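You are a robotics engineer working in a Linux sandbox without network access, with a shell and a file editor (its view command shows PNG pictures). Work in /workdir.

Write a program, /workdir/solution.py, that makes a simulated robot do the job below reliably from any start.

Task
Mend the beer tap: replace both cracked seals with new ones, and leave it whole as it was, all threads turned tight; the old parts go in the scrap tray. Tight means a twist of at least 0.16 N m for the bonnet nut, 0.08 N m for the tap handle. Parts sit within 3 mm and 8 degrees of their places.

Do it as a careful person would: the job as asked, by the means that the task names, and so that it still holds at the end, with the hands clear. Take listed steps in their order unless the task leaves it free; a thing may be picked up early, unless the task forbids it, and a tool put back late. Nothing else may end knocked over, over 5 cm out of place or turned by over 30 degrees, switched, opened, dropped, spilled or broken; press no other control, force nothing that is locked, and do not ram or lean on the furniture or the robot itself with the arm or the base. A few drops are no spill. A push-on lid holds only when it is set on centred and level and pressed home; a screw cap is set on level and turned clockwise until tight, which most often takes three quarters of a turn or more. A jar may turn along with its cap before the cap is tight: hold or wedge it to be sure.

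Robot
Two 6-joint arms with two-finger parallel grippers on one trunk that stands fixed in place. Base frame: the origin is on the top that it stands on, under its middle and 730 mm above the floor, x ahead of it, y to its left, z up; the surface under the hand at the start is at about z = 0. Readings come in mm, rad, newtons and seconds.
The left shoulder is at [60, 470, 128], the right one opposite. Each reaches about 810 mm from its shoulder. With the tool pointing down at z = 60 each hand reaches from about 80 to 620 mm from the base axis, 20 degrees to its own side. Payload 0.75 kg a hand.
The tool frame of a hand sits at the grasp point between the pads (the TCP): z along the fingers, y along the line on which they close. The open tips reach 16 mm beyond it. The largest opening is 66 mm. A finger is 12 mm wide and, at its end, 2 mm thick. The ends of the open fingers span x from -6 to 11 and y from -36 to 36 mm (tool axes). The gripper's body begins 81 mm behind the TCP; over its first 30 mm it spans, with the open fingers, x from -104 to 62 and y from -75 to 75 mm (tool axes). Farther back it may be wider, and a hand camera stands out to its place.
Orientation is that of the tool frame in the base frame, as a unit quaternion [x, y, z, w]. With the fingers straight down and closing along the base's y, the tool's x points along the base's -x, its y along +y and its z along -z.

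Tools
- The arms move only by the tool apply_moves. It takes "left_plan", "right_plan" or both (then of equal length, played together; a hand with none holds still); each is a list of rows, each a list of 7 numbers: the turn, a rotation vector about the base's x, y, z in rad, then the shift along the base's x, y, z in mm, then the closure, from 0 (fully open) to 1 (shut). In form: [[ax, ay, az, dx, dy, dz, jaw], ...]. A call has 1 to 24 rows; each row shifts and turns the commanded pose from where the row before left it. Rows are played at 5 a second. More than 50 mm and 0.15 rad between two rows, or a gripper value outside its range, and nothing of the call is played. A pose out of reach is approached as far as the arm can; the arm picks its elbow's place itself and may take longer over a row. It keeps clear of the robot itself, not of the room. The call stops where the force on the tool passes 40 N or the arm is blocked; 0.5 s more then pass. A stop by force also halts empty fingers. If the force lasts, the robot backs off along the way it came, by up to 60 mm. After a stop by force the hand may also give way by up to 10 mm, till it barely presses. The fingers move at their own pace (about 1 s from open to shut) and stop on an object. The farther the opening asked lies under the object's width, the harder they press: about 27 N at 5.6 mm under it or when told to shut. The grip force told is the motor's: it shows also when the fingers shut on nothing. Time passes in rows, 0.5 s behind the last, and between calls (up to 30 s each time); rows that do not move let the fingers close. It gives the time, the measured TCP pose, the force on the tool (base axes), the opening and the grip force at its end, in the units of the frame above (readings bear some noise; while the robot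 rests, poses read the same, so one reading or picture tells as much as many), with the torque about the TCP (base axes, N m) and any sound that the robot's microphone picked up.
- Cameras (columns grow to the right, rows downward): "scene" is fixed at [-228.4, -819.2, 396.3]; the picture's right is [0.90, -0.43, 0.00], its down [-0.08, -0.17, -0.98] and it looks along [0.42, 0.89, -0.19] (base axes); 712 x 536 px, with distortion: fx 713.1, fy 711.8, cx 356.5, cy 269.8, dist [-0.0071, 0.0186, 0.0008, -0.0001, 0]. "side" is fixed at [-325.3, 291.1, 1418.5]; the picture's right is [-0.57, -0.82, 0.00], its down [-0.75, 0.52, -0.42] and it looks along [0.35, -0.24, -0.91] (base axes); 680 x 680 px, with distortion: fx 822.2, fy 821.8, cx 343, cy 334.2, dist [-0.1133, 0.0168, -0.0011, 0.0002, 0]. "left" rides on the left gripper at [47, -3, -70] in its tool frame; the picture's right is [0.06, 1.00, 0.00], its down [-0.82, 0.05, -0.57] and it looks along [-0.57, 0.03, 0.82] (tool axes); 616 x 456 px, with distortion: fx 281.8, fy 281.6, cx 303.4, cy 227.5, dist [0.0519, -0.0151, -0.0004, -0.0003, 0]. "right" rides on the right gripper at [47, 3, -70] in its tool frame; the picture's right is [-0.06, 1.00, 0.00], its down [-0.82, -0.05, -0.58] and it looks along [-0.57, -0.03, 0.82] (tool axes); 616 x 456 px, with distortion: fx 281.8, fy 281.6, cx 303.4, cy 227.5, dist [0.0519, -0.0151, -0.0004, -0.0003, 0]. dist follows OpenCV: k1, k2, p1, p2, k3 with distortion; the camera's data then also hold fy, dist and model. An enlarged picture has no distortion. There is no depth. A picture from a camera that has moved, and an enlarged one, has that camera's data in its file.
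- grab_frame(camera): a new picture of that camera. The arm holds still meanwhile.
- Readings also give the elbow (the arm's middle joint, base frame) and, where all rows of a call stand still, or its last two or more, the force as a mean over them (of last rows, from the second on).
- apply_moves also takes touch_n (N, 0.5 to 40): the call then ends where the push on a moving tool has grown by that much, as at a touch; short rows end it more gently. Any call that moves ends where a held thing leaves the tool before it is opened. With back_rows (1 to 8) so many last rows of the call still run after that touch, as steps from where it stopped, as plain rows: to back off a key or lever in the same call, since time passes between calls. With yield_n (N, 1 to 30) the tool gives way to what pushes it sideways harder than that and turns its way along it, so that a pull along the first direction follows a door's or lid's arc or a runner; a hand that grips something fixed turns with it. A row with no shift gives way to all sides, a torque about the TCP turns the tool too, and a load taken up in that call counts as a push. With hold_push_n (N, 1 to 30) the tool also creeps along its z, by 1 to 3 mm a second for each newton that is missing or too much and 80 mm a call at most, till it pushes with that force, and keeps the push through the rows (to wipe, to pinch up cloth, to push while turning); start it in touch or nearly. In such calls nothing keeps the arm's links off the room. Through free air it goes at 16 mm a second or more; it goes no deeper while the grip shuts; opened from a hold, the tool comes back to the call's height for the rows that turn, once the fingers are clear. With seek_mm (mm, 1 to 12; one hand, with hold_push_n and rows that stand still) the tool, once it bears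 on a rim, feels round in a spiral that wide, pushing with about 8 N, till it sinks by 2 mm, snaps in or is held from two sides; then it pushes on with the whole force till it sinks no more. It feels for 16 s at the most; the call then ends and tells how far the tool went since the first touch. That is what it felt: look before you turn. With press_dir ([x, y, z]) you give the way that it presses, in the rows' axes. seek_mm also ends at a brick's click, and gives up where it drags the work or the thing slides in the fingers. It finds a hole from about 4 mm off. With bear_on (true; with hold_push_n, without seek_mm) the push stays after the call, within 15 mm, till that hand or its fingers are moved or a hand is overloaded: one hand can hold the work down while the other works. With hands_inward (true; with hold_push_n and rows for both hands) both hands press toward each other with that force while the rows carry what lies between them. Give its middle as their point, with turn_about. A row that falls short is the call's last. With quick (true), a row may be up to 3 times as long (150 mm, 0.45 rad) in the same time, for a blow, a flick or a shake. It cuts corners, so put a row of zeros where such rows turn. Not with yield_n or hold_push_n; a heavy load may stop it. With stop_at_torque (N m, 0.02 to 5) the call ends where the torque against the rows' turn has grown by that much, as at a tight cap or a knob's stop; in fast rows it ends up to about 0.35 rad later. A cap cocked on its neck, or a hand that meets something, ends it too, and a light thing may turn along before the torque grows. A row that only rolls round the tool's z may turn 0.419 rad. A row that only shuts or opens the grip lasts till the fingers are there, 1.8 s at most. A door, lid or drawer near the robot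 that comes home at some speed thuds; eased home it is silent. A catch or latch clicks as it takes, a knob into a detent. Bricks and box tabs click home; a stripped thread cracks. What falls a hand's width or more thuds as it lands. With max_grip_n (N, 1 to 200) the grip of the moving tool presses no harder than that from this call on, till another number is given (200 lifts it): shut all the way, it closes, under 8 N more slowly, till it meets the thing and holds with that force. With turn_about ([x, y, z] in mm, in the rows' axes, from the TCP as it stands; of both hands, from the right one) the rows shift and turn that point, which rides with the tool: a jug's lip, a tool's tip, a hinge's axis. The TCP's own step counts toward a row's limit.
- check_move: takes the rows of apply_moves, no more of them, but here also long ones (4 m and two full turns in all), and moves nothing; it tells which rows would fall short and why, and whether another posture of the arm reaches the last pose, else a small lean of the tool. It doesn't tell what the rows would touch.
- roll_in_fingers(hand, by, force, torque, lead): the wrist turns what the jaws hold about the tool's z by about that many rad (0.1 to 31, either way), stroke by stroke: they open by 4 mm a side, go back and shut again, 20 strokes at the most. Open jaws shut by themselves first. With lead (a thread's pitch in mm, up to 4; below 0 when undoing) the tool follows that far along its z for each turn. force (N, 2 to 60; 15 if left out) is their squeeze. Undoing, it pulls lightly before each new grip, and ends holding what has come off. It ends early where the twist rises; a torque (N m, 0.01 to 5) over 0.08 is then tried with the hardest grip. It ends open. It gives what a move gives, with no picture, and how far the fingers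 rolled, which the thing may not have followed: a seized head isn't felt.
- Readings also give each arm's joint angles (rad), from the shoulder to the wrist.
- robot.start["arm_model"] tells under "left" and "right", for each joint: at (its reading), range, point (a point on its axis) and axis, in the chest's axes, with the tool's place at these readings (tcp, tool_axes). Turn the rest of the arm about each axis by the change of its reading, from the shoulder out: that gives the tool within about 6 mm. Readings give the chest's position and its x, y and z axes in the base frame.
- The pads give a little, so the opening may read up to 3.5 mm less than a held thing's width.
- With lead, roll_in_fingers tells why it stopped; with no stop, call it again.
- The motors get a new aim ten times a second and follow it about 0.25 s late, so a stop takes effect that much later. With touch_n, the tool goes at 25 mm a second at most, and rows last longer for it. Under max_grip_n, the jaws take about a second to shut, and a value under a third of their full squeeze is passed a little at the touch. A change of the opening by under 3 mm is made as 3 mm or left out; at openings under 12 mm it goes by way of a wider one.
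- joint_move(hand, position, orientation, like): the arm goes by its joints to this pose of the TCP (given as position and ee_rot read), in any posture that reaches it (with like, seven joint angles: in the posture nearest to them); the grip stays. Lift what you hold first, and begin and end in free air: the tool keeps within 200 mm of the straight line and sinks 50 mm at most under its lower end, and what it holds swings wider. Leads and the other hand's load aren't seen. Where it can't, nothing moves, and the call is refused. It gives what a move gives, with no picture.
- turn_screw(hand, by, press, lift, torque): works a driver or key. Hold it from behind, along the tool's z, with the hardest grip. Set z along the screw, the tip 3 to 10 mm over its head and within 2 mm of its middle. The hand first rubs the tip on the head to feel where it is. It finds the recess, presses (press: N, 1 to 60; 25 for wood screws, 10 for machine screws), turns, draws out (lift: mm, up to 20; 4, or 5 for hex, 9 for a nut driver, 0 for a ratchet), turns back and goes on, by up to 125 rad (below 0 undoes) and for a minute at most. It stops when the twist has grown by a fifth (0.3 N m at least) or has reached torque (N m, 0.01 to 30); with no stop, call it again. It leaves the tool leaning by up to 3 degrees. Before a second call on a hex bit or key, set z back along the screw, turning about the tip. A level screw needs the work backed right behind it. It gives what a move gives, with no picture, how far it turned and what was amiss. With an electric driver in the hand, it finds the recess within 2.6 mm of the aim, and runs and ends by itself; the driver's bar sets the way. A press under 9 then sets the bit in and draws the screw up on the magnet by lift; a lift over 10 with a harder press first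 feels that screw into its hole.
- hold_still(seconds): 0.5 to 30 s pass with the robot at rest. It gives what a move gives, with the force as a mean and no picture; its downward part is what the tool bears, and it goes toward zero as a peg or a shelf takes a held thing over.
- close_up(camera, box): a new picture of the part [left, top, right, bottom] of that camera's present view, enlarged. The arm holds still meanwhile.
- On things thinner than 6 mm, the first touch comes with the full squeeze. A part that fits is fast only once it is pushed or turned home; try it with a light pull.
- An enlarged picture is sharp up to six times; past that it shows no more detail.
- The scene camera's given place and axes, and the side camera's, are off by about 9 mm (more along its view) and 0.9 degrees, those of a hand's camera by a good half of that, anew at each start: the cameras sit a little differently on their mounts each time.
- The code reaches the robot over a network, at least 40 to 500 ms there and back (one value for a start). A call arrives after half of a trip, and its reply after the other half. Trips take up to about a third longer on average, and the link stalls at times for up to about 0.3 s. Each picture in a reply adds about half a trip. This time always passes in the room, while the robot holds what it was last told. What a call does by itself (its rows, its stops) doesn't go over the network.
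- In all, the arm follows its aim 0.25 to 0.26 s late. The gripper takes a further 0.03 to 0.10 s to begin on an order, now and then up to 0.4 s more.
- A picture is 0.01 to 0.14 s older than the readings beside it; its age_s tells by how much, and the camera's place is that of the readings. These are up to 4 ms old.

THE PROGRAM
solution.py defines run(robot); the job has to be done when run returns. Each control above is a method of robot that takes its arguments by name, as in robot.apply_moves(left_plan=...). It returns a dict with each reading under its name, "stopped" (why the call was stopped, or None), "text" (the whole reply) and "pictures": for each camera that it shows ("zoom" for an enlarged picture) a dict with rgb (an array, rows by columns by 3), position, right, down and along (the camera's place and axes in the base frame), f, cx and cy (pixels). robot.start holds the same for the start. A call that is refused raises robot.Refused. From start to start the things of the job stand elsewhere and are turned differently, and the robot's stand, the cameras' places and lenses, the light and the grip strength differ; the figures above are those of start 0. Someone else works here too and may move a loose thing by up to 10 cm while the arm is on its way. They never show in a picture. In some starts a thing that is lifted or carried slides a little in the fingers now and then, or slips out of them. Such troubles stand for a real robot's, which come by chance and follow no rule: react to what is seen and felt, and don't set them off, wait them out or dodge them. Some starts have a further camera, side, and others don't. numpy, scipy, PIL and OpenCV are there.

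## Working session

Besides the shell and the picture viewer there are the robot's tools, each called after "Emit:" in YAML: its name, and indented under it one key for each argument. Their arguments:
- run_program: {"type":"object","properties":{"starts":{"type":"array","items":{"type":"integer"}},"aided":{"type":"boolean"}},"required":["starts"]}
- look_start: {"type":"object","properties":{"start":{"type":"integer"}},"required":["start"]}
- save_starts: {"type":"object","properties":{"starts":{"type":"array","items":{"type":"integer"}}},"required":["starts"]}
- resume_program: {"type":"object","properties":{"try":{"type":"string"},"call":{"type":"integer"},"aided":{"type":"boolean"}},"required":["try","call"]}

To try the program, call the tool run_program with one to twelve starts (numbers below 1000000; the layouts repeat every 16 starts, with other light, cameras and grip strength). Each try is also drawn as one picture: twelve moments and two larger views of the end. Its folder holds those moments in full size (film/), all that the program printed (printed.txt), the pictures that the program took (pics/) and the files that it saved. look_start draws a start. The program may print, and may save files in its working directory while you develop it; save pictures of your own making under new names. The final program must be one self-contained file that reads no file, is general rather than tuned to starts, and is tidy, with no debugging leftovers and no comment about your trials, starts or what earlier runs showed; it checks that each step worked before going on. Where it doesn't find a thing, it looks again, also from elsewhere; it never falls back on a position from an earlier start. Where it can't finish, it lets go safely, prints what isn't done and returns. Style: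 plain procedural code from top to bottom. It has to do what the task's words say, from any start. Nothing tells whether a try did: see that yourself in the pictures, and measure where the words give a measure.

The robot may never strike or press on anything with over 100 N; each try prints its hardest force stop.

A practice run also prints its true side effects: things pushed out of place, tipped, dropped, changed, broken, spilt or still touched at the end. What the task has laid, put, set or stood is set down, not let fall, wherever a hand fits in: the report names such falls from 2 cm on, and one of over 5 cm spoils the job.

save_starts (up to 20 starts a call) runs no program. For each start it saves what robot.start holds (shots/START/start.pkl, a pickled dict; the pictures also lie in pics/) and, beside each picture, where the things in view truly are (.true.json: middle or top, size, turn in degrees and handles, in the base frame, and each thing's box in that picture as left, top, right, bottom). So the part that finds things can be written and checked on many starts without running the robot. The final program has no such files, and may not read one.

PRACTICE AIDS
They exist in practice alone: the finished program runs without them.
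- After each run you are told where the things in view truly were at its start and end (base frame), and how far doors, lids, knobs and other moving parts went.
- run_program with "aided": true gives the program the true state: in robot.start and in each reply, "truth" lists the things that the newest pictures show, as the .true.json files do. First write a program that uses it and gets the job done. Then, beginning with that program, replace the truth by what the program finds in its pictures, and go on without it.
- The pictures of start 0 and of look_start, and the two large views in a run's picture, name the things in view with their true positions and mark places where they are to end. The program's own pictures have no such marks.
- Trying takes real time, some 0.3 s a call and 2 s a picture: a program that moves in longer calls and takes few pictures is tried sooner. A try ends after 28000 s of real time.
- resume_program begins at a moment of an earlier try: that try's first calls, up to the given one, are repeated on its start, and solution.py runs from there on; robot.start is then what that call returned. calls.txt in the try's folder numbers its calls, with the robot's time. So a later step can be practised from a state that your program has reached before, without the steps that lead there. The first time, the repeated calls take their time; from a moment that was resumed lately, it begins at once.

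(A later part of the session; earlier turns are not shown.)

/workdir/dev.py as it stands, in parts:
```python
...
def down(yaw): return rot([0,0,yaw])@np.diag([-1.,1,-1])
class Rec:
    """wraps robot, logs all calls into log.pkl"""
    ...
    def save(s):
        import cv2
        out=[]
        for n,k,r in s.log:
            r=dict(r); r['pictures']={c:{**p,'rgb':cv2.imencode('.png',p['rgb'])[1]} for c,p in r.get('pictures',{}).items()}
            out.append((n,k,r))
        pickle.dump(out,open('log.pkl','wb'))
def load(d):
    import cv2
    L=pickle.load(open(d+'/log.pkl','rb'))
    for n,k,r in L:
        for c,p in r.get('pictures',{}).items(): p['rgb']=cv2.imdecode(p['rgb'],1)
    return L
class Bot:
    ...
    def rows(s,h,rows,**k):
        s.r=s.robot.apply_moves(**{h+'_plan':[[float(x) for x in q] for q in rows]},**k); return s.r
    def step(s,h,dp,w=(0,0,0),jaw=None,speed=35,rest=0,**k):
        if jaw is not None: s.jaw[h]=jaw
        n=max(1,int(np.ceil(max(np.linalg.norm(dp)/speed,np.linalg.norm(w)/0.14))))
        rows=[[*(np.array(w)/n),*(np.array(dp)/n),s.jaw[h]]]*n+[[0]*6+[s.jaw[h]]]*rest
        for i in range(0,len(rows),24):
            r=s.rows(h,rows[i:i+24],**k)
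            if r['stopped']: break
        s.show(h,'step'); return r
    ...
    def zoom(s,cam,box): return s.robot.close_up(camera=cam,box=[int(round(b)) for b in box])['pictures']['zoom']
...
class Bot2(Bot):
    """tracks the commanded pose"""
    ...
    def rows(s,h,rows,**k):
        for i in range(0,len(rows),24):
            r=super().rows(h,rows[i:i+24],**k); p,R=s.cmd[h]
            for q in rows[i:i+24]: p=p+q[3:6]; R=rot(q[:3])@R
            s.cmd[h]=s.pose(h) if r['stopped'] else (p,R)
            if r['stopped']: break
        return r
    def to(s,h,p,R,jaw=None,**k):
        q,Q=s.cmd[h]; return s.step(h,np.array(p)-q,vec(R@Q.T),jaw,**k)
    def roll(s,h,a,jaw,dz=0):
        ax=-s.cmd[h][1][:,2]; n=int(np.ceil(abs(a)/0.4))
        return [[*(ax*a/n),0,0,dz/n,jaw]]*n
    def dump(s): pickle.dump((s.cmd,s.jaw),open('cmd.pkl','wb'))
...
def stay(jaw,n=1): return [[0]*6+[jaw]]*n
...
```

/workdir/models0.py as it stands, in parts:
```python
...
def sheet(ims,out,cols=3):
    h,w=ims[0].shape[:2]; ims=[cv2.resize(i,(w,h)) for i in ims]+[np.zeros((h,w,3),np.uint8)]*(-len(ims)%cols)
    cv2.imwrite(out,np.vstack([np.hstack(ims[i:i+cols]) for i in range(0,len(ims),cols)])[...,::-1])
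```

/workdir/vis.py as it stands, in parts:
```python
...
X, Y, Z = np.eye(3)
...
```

View /workdir/tmp/m.png

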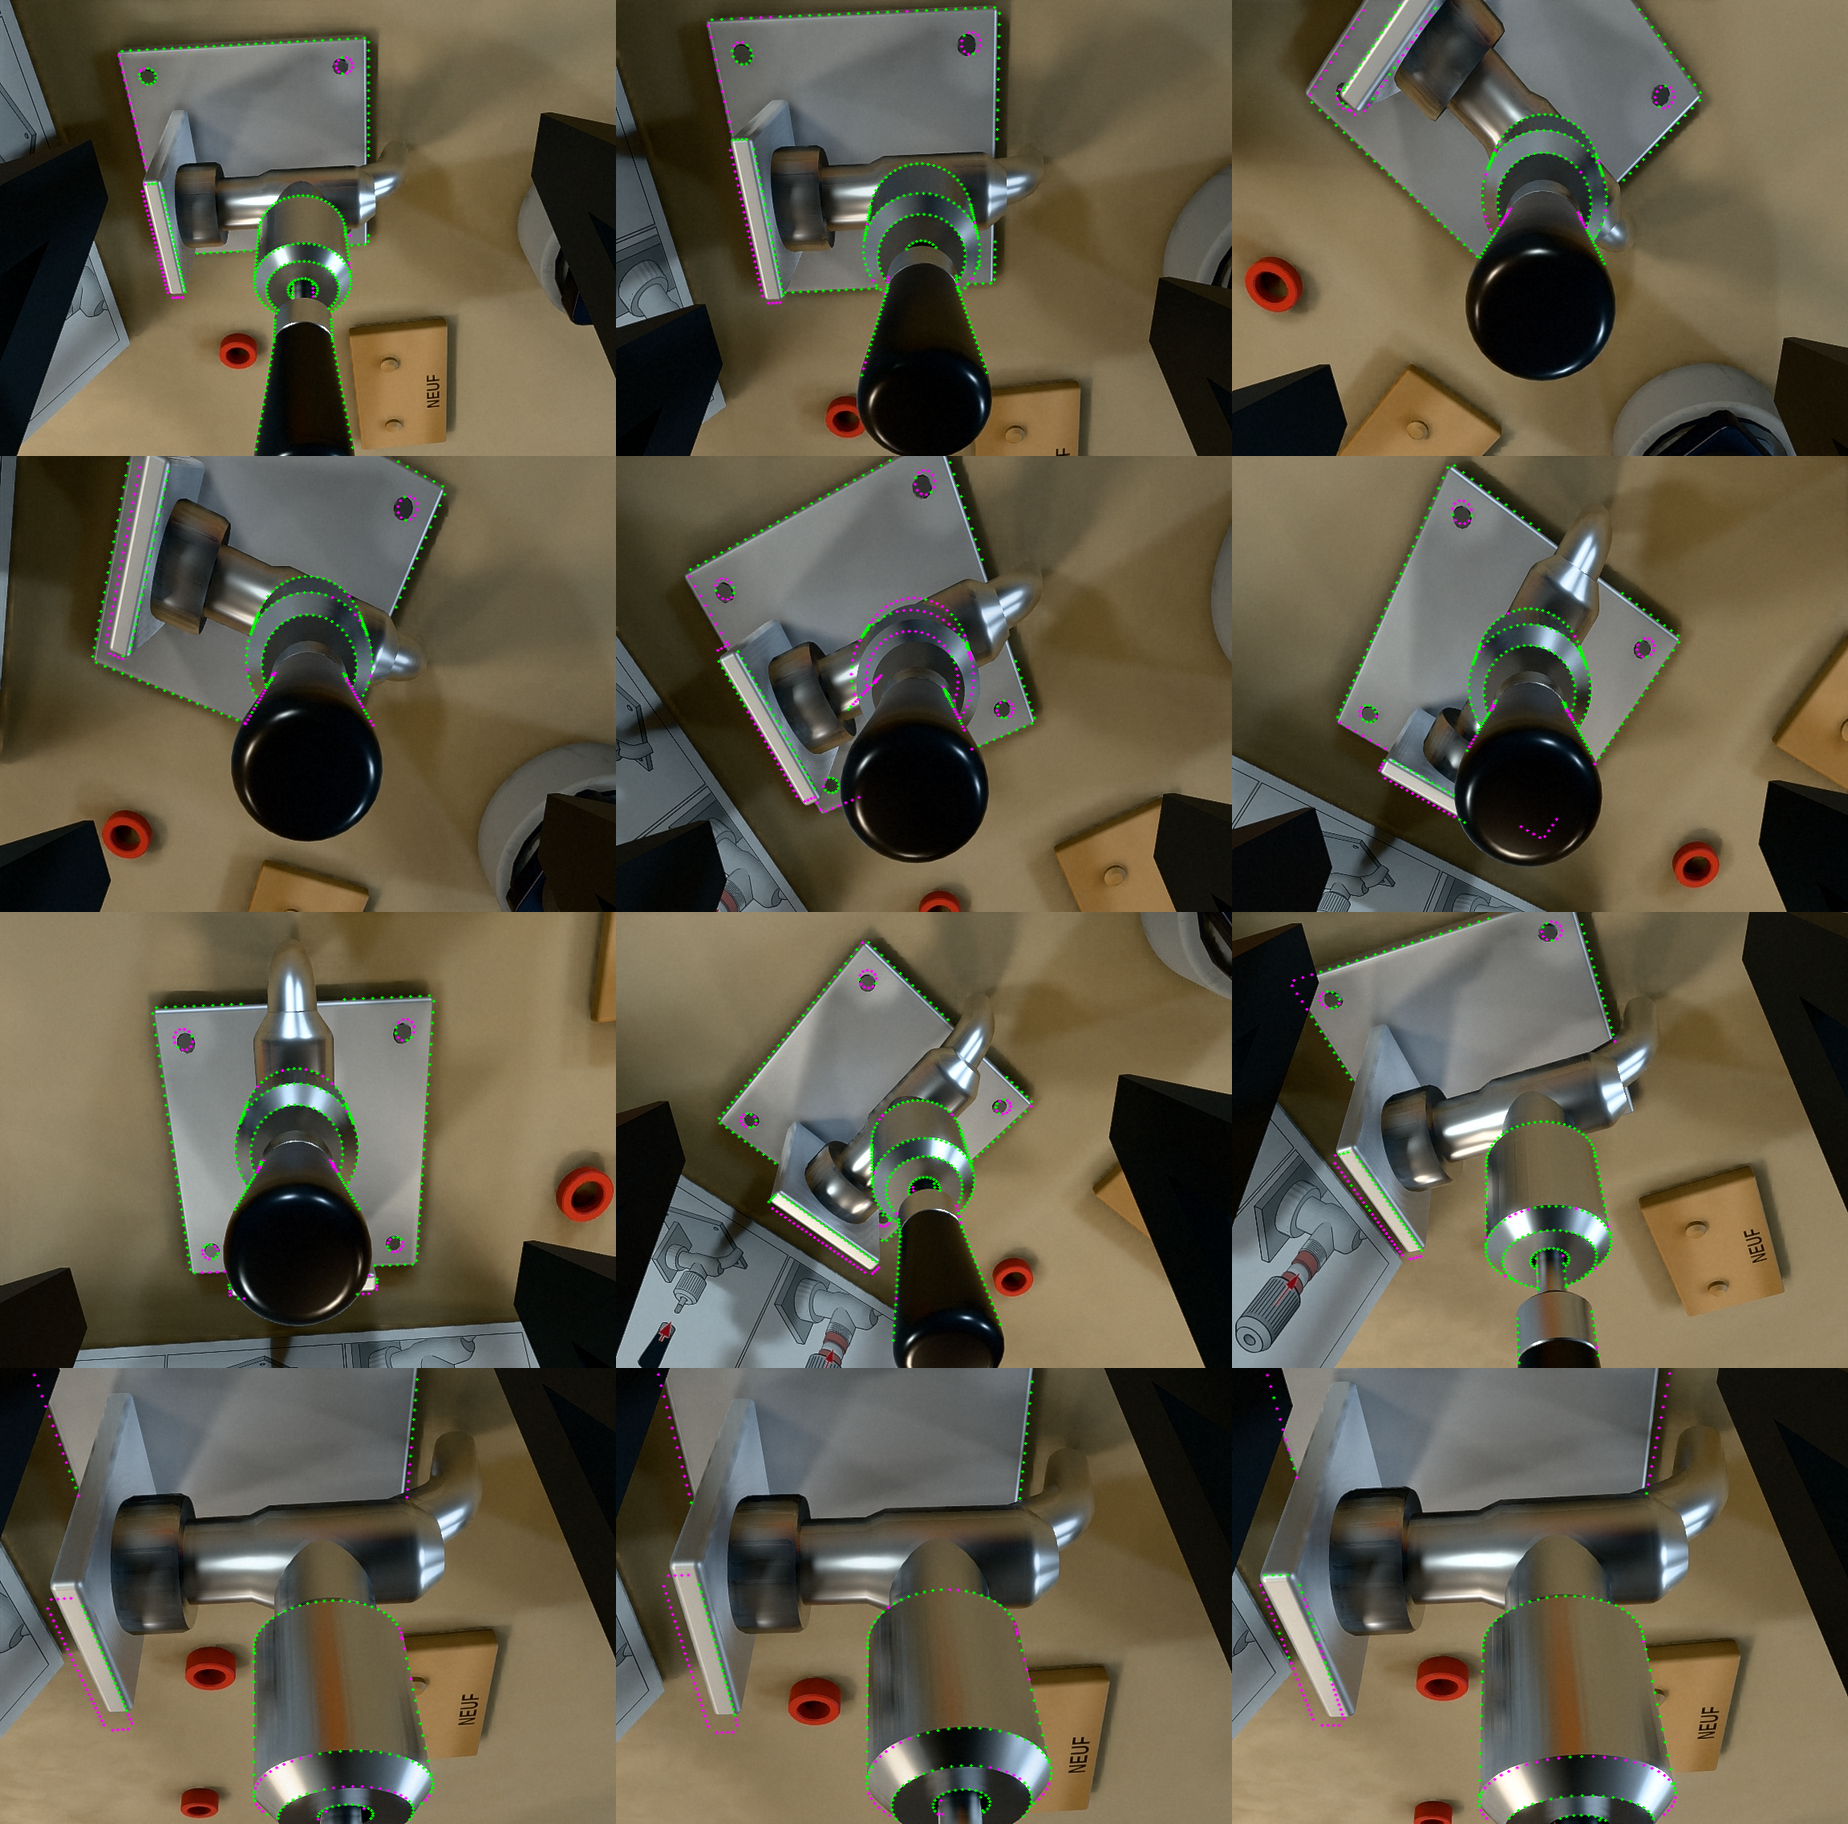

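```bash
cd /workdir; python3 -c "
import dev
from models0 import *
ims=[]
for d in ('009','010','011','012','013','014'):
  L=dev.load(f'runs/{d}_start14')
  for i,(n,k,r) in enumerate(L):
    if n=='close_up' and k['camera']=='right' or n=='grab_frame':
        p=list(r['pictures'].values())[0]; im=p['rgb'].copy(); cv2.putText(im,f'{d}:{i}',(5,30),0,1,(255,255,0),2); ims.append(cv2.resize(im,(410,304),interpolation=cv2.INTER_AREA))
print(len(ims)); sheet(ims,'tmp/m.png',5)
"
```

```text
24
```

View /workdir/tmp/m.png

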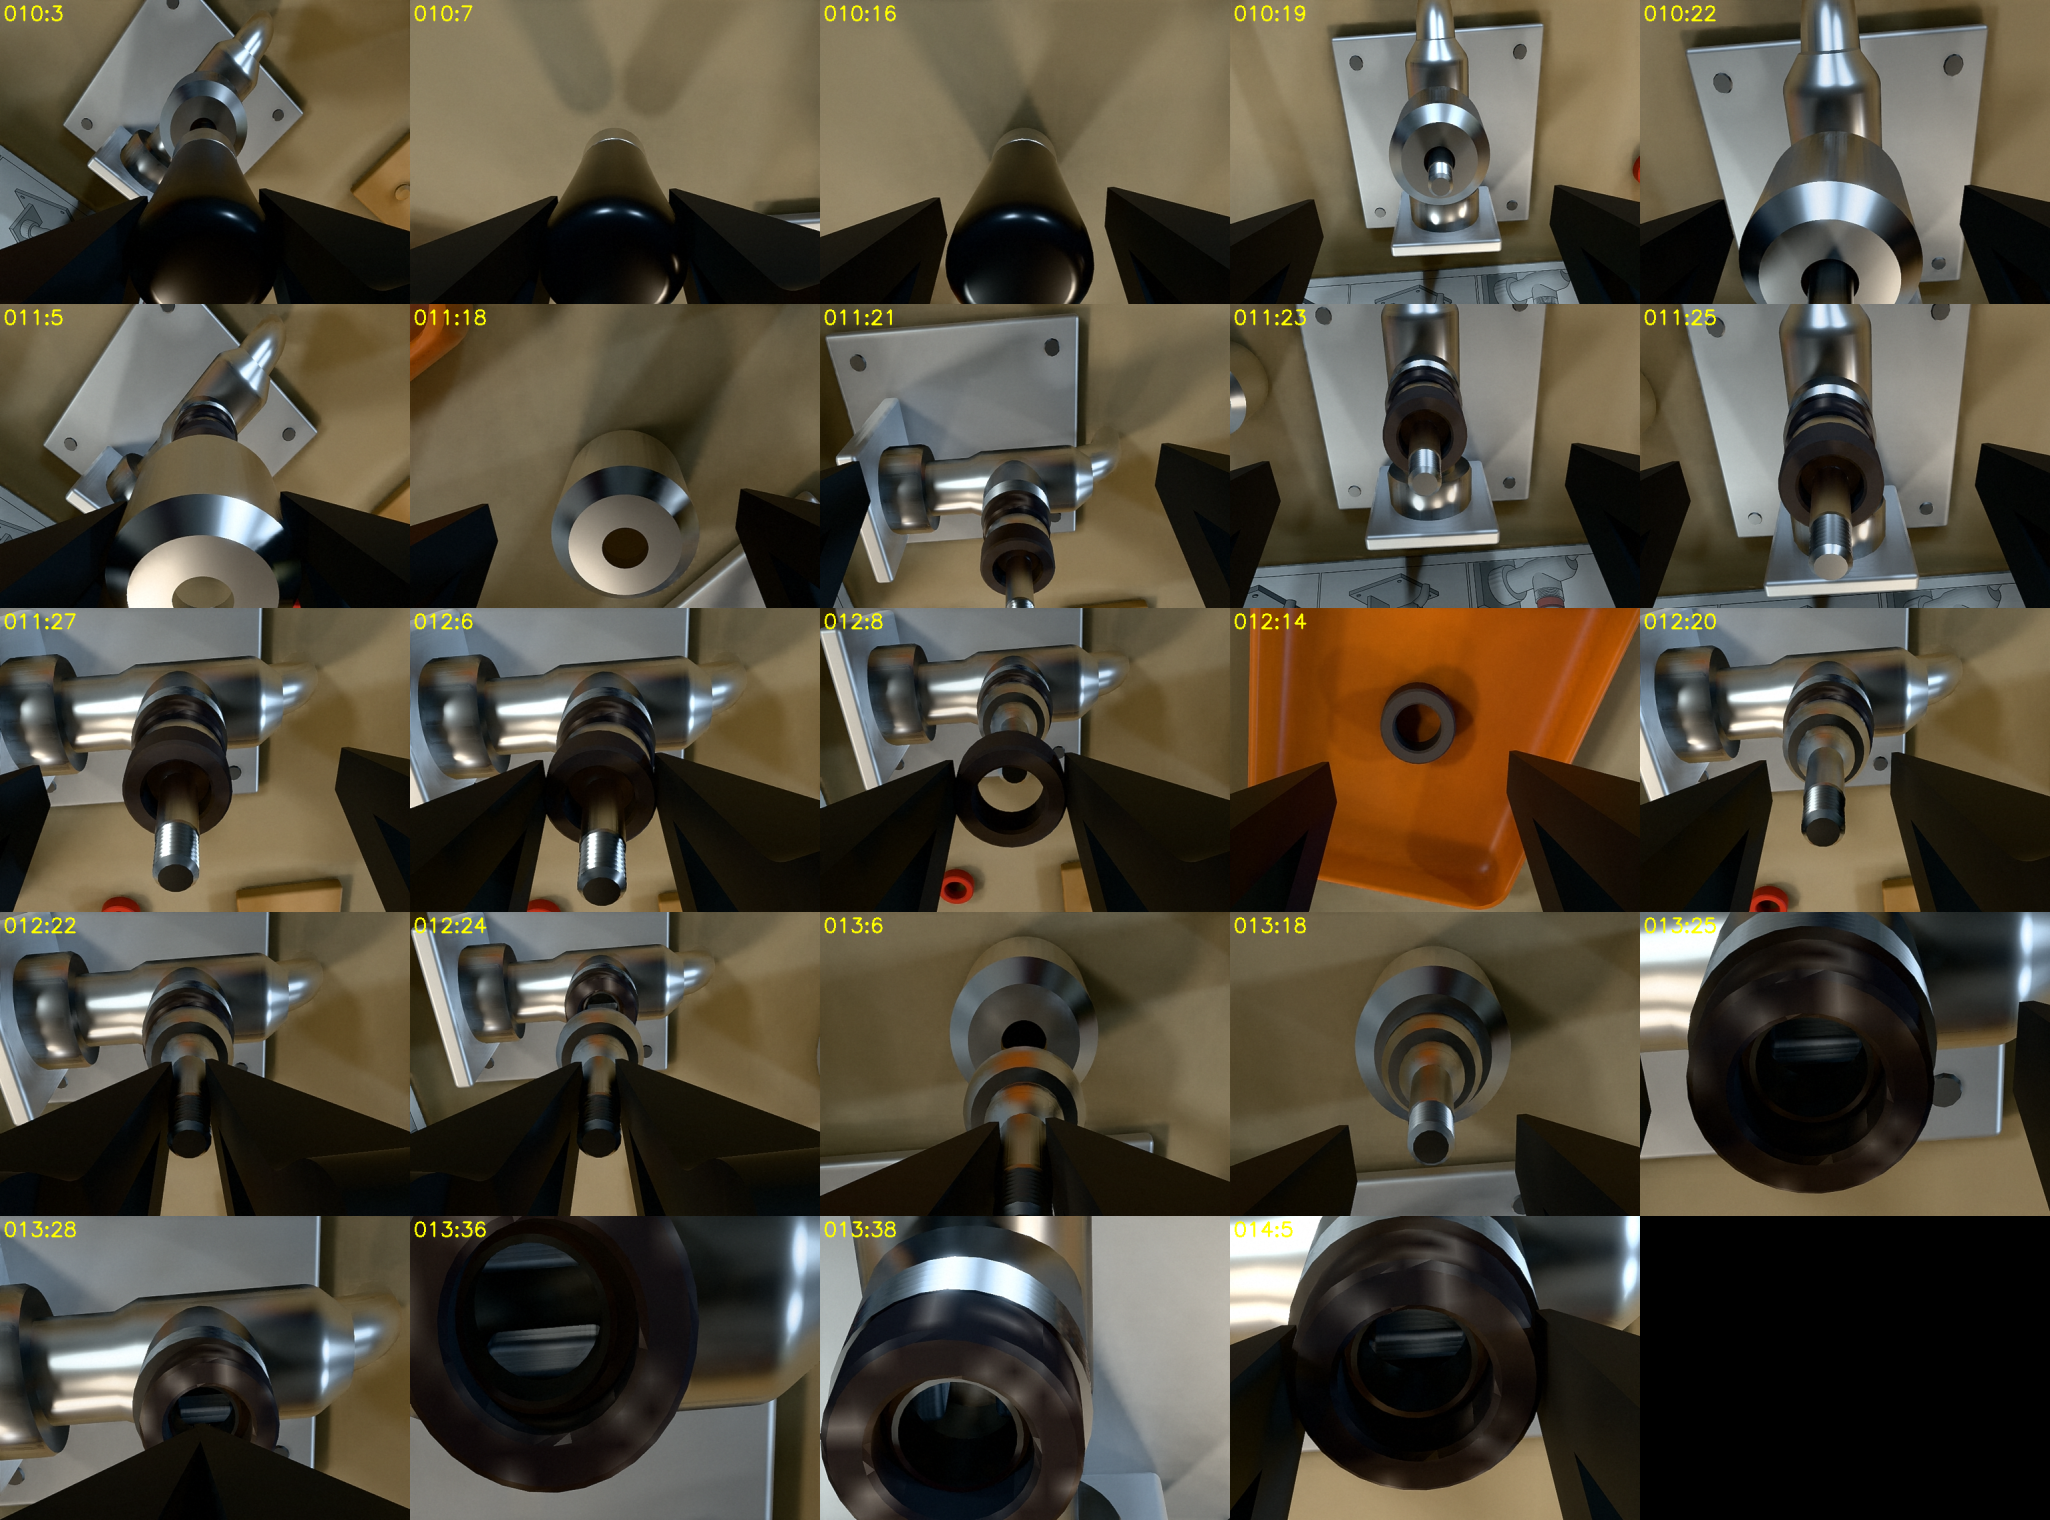

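```bash
cd /workdir; cat > solution.py <<'E'
import sys; sys.path.insert(0,'/workdir')
from dev import *
def run(robot):
    robot=Rec(robot); B=Bot2(robot); B.v=False
    try: main(robot,B)
    finally: robot.save(); B.dump()
def main(robot,B):
    T=[t for t in robot.start['truth'] if t['name']=='tap handle']
    FULL=[0,0,616,456]
    for h,s in (('right',-1),('left',1)):
        B.to(h,[230,s*170,335],down(0),jaw=0,rest=1); B.zoom(h,FULL)
        B.to(h,[120,s*170,335],down(0),rest=1); B.zoom(h,FULL)
        T+=[t for t in robot.log[-1][2].get('truth',[]) if t['name']=='tap handle']
        for j in (0,.3,.6,.85):
            B.step(h,[0,0,0],jaw=j,rest=2); B.zoom(h,[110,90,510,386])
        x,y,_=T[0]['centre']
        if s*y<0 and x>200: 
            B.to(h,[200,s*350,330],down(0),jaw=0); continue
        B.to(h,[x,y,290],down(0),jaw=0); B.to(h,[x,y,255],down(0),rest=1)
        B.rows(h,B.roll(h,s*np.pi/3,0)+stay(0,2))
        for i in range(7):
            B.zoom(h,[110,0,510,296])
            if i<6: B.rows(h,B.roll(h,-s*np.pi/4,0)+stay(0,2))
        B.rows(h,B.roll(h,s*np.pi*7/6,0)+stay(0,2)); B.zoom(h,[110,0,510,296])
        B.to(h,[x,y,300],down(0)); B.to(h,[200,s*350,330],down(0))
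    print('ok',B.r['t'])
E
```

```text
(no output)
```

Emit:
run_program:
  starts: [1,16,3,12,21,10,14,25]
  aided: true

```text
start 1: the program ran to its end; ended at 79 s after 64 calls; force stops 0; side effects: none; picture: runs/016_start1/film.png
truly, at the start (base frame, mm): new seal middle [215.0, 105.0, 5.0], turned 67.0 degrees; tap lever middle [125.0, 0.0, 109.0], turned -90.0 degrees; new seal middle [203.0, -21.0, 13.0], turned -179.0 degrees; bonnet nut middle [125.0, 0.0, 103.0], turned -90.0 degrees; tap handle middle [125.0, 0.0, 175.0], turned -90.0 degrees; tap scrap top [190.0, -241.0, 4.0], turned -59.0 degrees; leaflet middle [411.0, 43.0, 133.0], turned -89.0 degrees; scrap tray middle [190.0, -241.0, 13.0], turned -59.0 degrees; spares block middle [201.0, 243.0, 8.0], turned -68.0 degrees
truly, at the end (base frame, mm): new seal middle [215.0, 105.0, 5.0], turned 67.0 degrees; tap lever middle [125.0, 0.0, 109.0], turned -90.0 degrees; new seal middle [203.0, -21.0, 13.0], turned -179.0 degrees; bonnet nut middle [125.0, 0.0, 103.0], turned -90.0 degrees; tap handle middle [125.0, 0.0, 175.0], turned -90.0 degrees; tap scrap top [190.0, -241.0, 4.0], turned -59.0 degrees; scrap tray middle [190.0, -241.0, 13.0], turned -59.0 degrees; spares block middle [201.0, 243.0, 8.0], turned -68.0 degrees; leaflet middle [411.0, 43.0, 133.0], turned -89.0 degrees
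ok 78.6

start 16: the program ran to its end; ended at 60 s after 64 calls; force stops 0; side effects: none; picture: runs/016_start16/film.png
truly, at the start (base frame, mm): new seal middle [105.0, 112.0, 5.0], turned 77.0 degrees; tap lever middle [125.0, -50.0, 109.0], turned -90.0 degrees; new seal middle [159.0, -115.0, 11.0], turned -80.0 degrees; bonnet nut middle [125.0, -50.0, 103.0], turned -90.0 degrees; tap handle middle [125.0, -50.0, 175.0], turned -90.0 degrees; tap scrap top [77.0, -318.0, 4.0], turned -82.0 degrees; scrap tray middle [77.0, -318.0, 13.0], turned -82.0 degrees; spares block middle [196.0, 199.0, 8.0], turned -78.0 degrees
truly, at the end (base frame, mm): new seal middle [105.0, 112.0, 5.0], turned 77.0 degrees; tap lever middle [125.0, -50.0, 109.0], turned -90.0 degrees; new seal middle [159.0, -115.0, 11.0], turned -80.0 degrees; bonnet nut middle [125.0, -50.0, 103.0], turned -90.0 degrees; tap handle middle [125.0, -50.0, 175.0], turned -90.0 degrees; tap scrap top [77.0, -318.0, 4.0], turned -82.0 degrees; scrap tray middle [77.0, -318.0, 13.0], turned -82.0 degrees; spares block middle [196.0, 199.0, 8.0], turned -78.0 degrees
ok 60.4

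start 3: the program ran to its end; ended at 86 s after 64 calls; force stops 1, the hardest at 40 N; side effects: none; picture: runs/016_start3/film.png
truly, at the start (base frame, mm): new seal middle [317.0, 185.0, 5.0], turned 43.0 degrees; tap lever middle [175.0, 0.0, 109.0], turned -90.0 degrees; new seal middle [81.0, 6.0, 5.0], turned -64.0 degrees; bonnet nut middle [175.0, 0.0, 103.0], turned -90.0 degrees; tap handle middle [175.0, 0.0, 175.0], turned -90.0 degrees; tap scrap top [175.0, -274.0, 4.0], turned -107.0 degrees; leaflet middle [469.0, 99.0, 133.0], turned -90.0 degrees; spares block middle [215.0, 199.0, 8.0], turned -106.0 degrees; scrap tray middle [175.0, -274.0, 13.0], turned -107.0 degrees
truly, at the end (base frame, mm): new seal middle [317.0, 185.0, 5.0], turned 43.0 degrees; tap lever middle [175.0, 0.0, 109.0], turned -90.0 degrees; new seal middle [81.0, 6.0, 5.0], turned -64.0 degrees; bonnet nut middle [175.0, 0.0, 103.0], turned -90.0 degrees; tap handle middle [175.0, 0.0, 175.0], turned -90.0 degrees; tap scrap top [175.0, -274.0, 4.0], turned -107.0 degrees; scrap tray middle [175.0, -274.0, 13.0], turned -107.0 degrees; spares block middle [215.0, 199.0, 8.0], turned -106.0 degrees
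ok 85.3

start 12: the program ran to its end; ended at 59 s after 64 calls; force stops 0; side effects: none; picture: runs/016_start12/film.png
truly, at the start (base frame, mm): new seal middle [159.0, 337.0, 5.0], turned -180.0 degrees; new seal middle [111.0, 164.0, 5.0], turned 109.0 degrees; bonnet nut middle [175.0, 50.0, 103.0], turned -90.0 degrees; tap handle middle [175.0, 50.0, 175.0], turned -90.0 degrees; tap scrap top [187.0, -197.0, 4.0], turned -84.0 degrees; spares block middle [237.0, 268.0, 8.0], turned -106.0 degrees; leaflet middle [421.0, 92.0, 133.0], turned -97.0 degrees; narrow segment middle [213.0, -743.0, 13.0], turned -98.0 degrees; scrap tray middle [187.0, -197.0, 13.0], turned -84.0 degrees
truly, at the end (base frame, mm): new seal middle [159.0, 337.0, 5.0], turned -180.0 degrees; new seal middle [111.0, 164.0, 5.0], turned 109.0 degrees; bonnet nut middle [175.0, 50.0, 103.0], turned -90.0 degrees; tap handle middle [175.0, 50.0, 175.0], turned -90.0 degrees; tap scrap top [187.0, -197.0, 4.0], turned -84.0 degrees; spares block middle [237.0, 268.0, 8.0], turned -106.0 degrees; scrap tray middle [187.0, -197.0, 13.0], turned -84.0 degrees; leaflet middle [421.0, 92.0, 133.0], turned -97.0 degrees
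ok 58.8

start 21: the program ran to its end; ended at 66 s after 64 calls; force stops 0; side effects: none; picture: runs/016_start21/film.png
truly, at the start (base frame, mm): new seal middle [271.0, 112.0, 5.0], turned -19.0 degrees; tap lever middle [225.0, 0.0, 109.0], turned -90.0 degrees; new seal middle [298.0, 213.0, 5.0], turned 154.0 degrees; bonnet nut middle [225.0, 0.0, 103.0], turned -90.0 degrees; tap handle middle [225.0, 0.0, 175.0], turned -90.0 degrees; tap scrap top [134.0, -193.0, 4.0], turned -110.0 degrees; leaflet middle [479.0, 95.0, 133.0], turned -97.0 degrees; scrap tray middle [134.0, -193.0, 13.0], turned -110.0 degrees; spares block middle [157.0, 235.0, 8.0], turned -96.0 degrees
truly, at the end (base frame, mm): new seal middle [271.0, 112.0, 5.0], turned -19.0 degrees; tap lever middle [225.0, 0.0, 109.0], turned -90.0 degrees; new seal middle [298.0, 213.0, 5.0], turned 154.0 degrees; bonnet nut middle [225.0, 0.0, 103.0], turned -90.0 degrees; tap handle middle [225.0, 0.0, 175.0], turned -90.0 degrees; tap scrap top [134.0, -193.0, 4.0], turned -110.0 degrees; spares block middle [157.0, 235.0, 8.0], turned -96.0 degrees; scrap tray middle [134.0, -193.0, 13.0], turned -110.0 degrees
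ok 65.9

start 10: the program ran to its end; ended at 44 s after 45 calls; force stops 0; side effects: none; picture: runs/016_start10/film.png
truly, at the start (base frame, mm): new seal middle [354.0, 111.0, 11.0], turned 109.0 degrees; tap lever middle [275.0, 50.0, 109.0], turned -90.0 degrees; new seal middle [145.0, 49.0, 5.0], turned -161.0 degrees; bonnet nut middle [275.0, 50.0, 103.0], turned -90.0 degrees; tap handle middle [275.0, 50.0, 175.0], turned -90.0 degrees; tap scrap top [275.0, -165.0, 4.0], turned -58.0 degrees; scrap tray middle [275.0, -165.0, 13.0], turned -58.0 degrees; spares block middle [238.0, 242.0, 8.0], turned -58.0 degrees; leaflet middle [542.0, 112.0, 133.0], turned -93.0 degrees
truly, at the end (base frame, mm): new seal middle [354.0, 111.0, 11.0], turned 109.0 degrees; tap lever middle [275.0, 50.0, 109.0], turned -90.0 degrees; new seal middle [145.0, 49.0, 5.0], turned -161.0 degrees; bonnet nut middle [275.0, 50.0, 103.0], turned -90.0 degrees; tap handle middle [275.0, 50.0, 175.0], turned -90.0 degrees; tap scrap top [275.0, -165.0, 4.0], turned -58.0 degrees; spares block middle [238.0, 242.0, 8.0], turned -58.0 degrees; scrap tray middle [275.0, -165.0, 13.0], turned -58.0 degrees
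ok 44.0

start 14: the program ran to its end; ended at 64 s after 64 calls; force stops 0; side effects: none; picture: runs/016_start14/film.png
truly, at the start (base frame, mm): new seal middle [255.0, 259.0, 5.0], turned -88.0 degrees; tap lever middle [175.0, -50.0, 109.0], turned -90.0 degrees; new seal middle [227.0, 92.0, 5.0], turned -49.0 degrees; bonnet nut middle [175.0, -50.0, 103.0], turned -90.0 degrees; tap handle middle [175.0, -50.0, 175.0], turned -90.0 degrees; tap scrap top [193.0, -288.0, 4.0], turned -109.0 degrees; leaflet middle [399.0, -127.0, 133.0], turned -88.0 degrees; scrap tray middle [193.0, -288.0, 13.0], turned -109.0 degrees
truly, at the end (base frame, mm): new seal middle [255.0, 259.0, 5.0], turned -88.0 degrees; tap lever middle [175.0, -50.0, 109.0], turned -90.0 degrees; new seal middle [227.0, 92.0, 5.0], turned -49.0 degrees; bonnet nut middle [175.0, -50.0, 103.0], turned -90.0 degrees; tap handle middle [175.0, -50.0, 175.0], turned -90.0 degrees; tap scrap top [193.0, -288.0, 4.0], turned -109.0 degrees; scrap tray middle [193.0, -288.0, 13.0], turned -109.0 degrees; leaflet middle [399.0, -127.0, 133.0], turned -88.0 degrees; spares block middle [116.0, 138.0, 8.0], turned -86.0 degrees
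ok 64.0

start 25: the program ran to its end; ended at 64 s after 64 calls; force stops 0; side effects: none; picture: runs/016_start25/film.png
truly, at the start (base frame, mm): new seal middle [261.0, 200.0, 5.0], turned -57.0 degrees; tap lever middle [175.0, -50.0, 109.0], turned -90.0 degrees; new seal middle [258.0, -23.0, 13.0], turned 24.0 degrees; bonnet nut middle [175.0, -50.0, 103.0], turned -90.0 degrees; tap handle middle [175.0, -50.0, 175.0], turned -90.0 degrees; tap scrap top [217.0, -260.0, 4.0], turned -80.0 degrees; scrap tray middle [217.0, -260.0, 13.0], turned -80.0 degrees; leaflet middle [426.0, -15.0, 133.0], turned -84.0 degrees; spares block middle [120.0, 61.0, 8.0], turned -115.0 degrees
truly, at the end (base frame, mm): new seal middle [261.0, 200.0, 5.0], turned -57.0 degrees; tap lever middle [175.0, -50.0, 109.0], turned -90.0 degrees; new seal middle [258.0, -23.0, 13.0], turned 24.0 degrees; bonnet nut middle [175.0, -50.0, 103.0], turned -90.0 degrees; tap handle middle [175.0, -50.0, 175.0], turned -90.0 degrees; tap scrap top [217.0, -260.0, 4.0], turned -80.0 degrees; scrap tray middle [217.0, -260.0, 13.0], turned -80.0 degrees
ok 64.3
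```

```bash
cd /workdir; python3 -c "
import dev,numpy as np
from models0 import *
L=dev.load('runs/016_start3')
for i,(n,k,r) in enumerate(L):
    if n=='apply_moves' and (r['stopped'] or i<8):
        h=list(k)[0][:-5]; print(i,h,len(k[h+'_plan']),np.round(k[h+'_plan'][0],2),r[h+'_position'],r[h+'_wrist_force'],r[h+'_joint angles'],r['stopped'])
print(L[0][2]['right_position'],L[0][2]['right_wrist_force'])
for s in (1,16,3,12,21,10,14,25):
  L=dev.load(f'runs/016_start{s}')
  print(s,[np.abs([r[h+'_wrist_force'] for n,k,r in L if n=='apply_moves']).max(0) for h in ('right','left')])
ims=[]
for s in (1,16,3,12,21,10):
  L=dev.load(f'runs/016_start{s}'); Z=[r['pictures']['zoom']['rgb'] for n,k,r in L if n=='close_up']
  j=6 if s==10 else 14
  ims+=[cv2.resize(Z[i],(400,296),interpolation=cv2.INTER_AREA) for i in (0,1,j,j+1,4)]
sheet(ims,'tmp/m.png',5)
"
```

```text
1 right 4 [  0.    -0.    -0.   -26.27   0.57   6.57   0.  ] [231.9, -166.0, 333.3] [8.1, 12.8, 9.4] [1.058, 0.035, 0.0, 1.169, -0.002, 1.943, 1.052] None
3 right 5 [ -0.   -0.    0.  -27.5   0.    0.    0. ] [120.6, -167.3, 335.0] [1.9, 12.2, 10.3] [1.377, -0.101, 0.0, 1.325, -0.005, 1.929, 1.368] None
5 right 3 [0. 0. 0. 0. 0. 0. 0.] [120.6, -167.4, 334.9] [2.4, 11.8, 9.1] [1.377, -0.103, 0.0, 1.326, -0.005, 1.929, 1.368] None
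7 right 3 [0.  0.  0.  0.  0.  0.  0.3] [120.5, -167.4, 334.8] [1.3, 8.5, 6.6] [1.377, -0.103, 0.0, 1.328, -0.005, 1.927, 1.375] None
19 right 4 [-0.    0.    0.39  0.    0.    0.    0.  ] [208.0, -13.1, 254.6] [-6.0, -19.9, -11.7] [1.264, 0.508, 0.0, 0.747, -0.014, 1.901, 1.019] stopped in row 4 (right hand): the arm was blocked (hand on the other arm); the commanded pose is now the measured one
21 right 4 [-0.    0.01  0.39  0.    0.    0.    0.  ] [255.8, -36.3, 259.4] [-8.8, -21.3, -12.7] [1.155, 0.501, 0.0, 0.742, -0.021, 1.922, 0.45] stopped in row 4 (right hand): the arm was blocked (hand on the other arm); the commanded pose is now the measured one
25 right 4 [-0.    0.01  0.39  0.    0.    0.    0.  ] [304.5, -64.4, 261.6] [-9.0, -15.5, -10.4] [1.037, 0.511, 0.0, 0.717, -0.024, 1.953, -0.749] stopped in row 3 (left hand): the force on the tool passed its limit at 40 N (the readings are from after the stop); the commanded pose is now the measured one
[308.8, -171.7, 315.3] [-0.1, 0.3, 0.3]
1 [array([ 4.8, 22.8, 10.4]), array([ 7.5, 25.6, 12.9])]
16 [array([ 4.6, 17. , 10.2]), array([ 5.6, 26.3, 11.7])]
3 [array([11.3, 21.3, 12.7]), array([ 9.7, 23.1, 12.2])]
12 [array([ 5.6, 25.1, 10.3]), array([ 5.5, 19.7, 11.6])]
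21 [array([12.1, 25.4, 17.2]), array([18.3, 27.3, 11.6])]
10 [array([ 7.4, 12.8, 10.1]), array([10.9, 21. , 11.3])]
14 [array([ 4.2, 17.6,  9.4]), array([ 6.6, 24.4, 11.2])]
25 [array([ 4.8, 18.4, 10.1]), array([ 5.6, 26.3, 11.3])]
```

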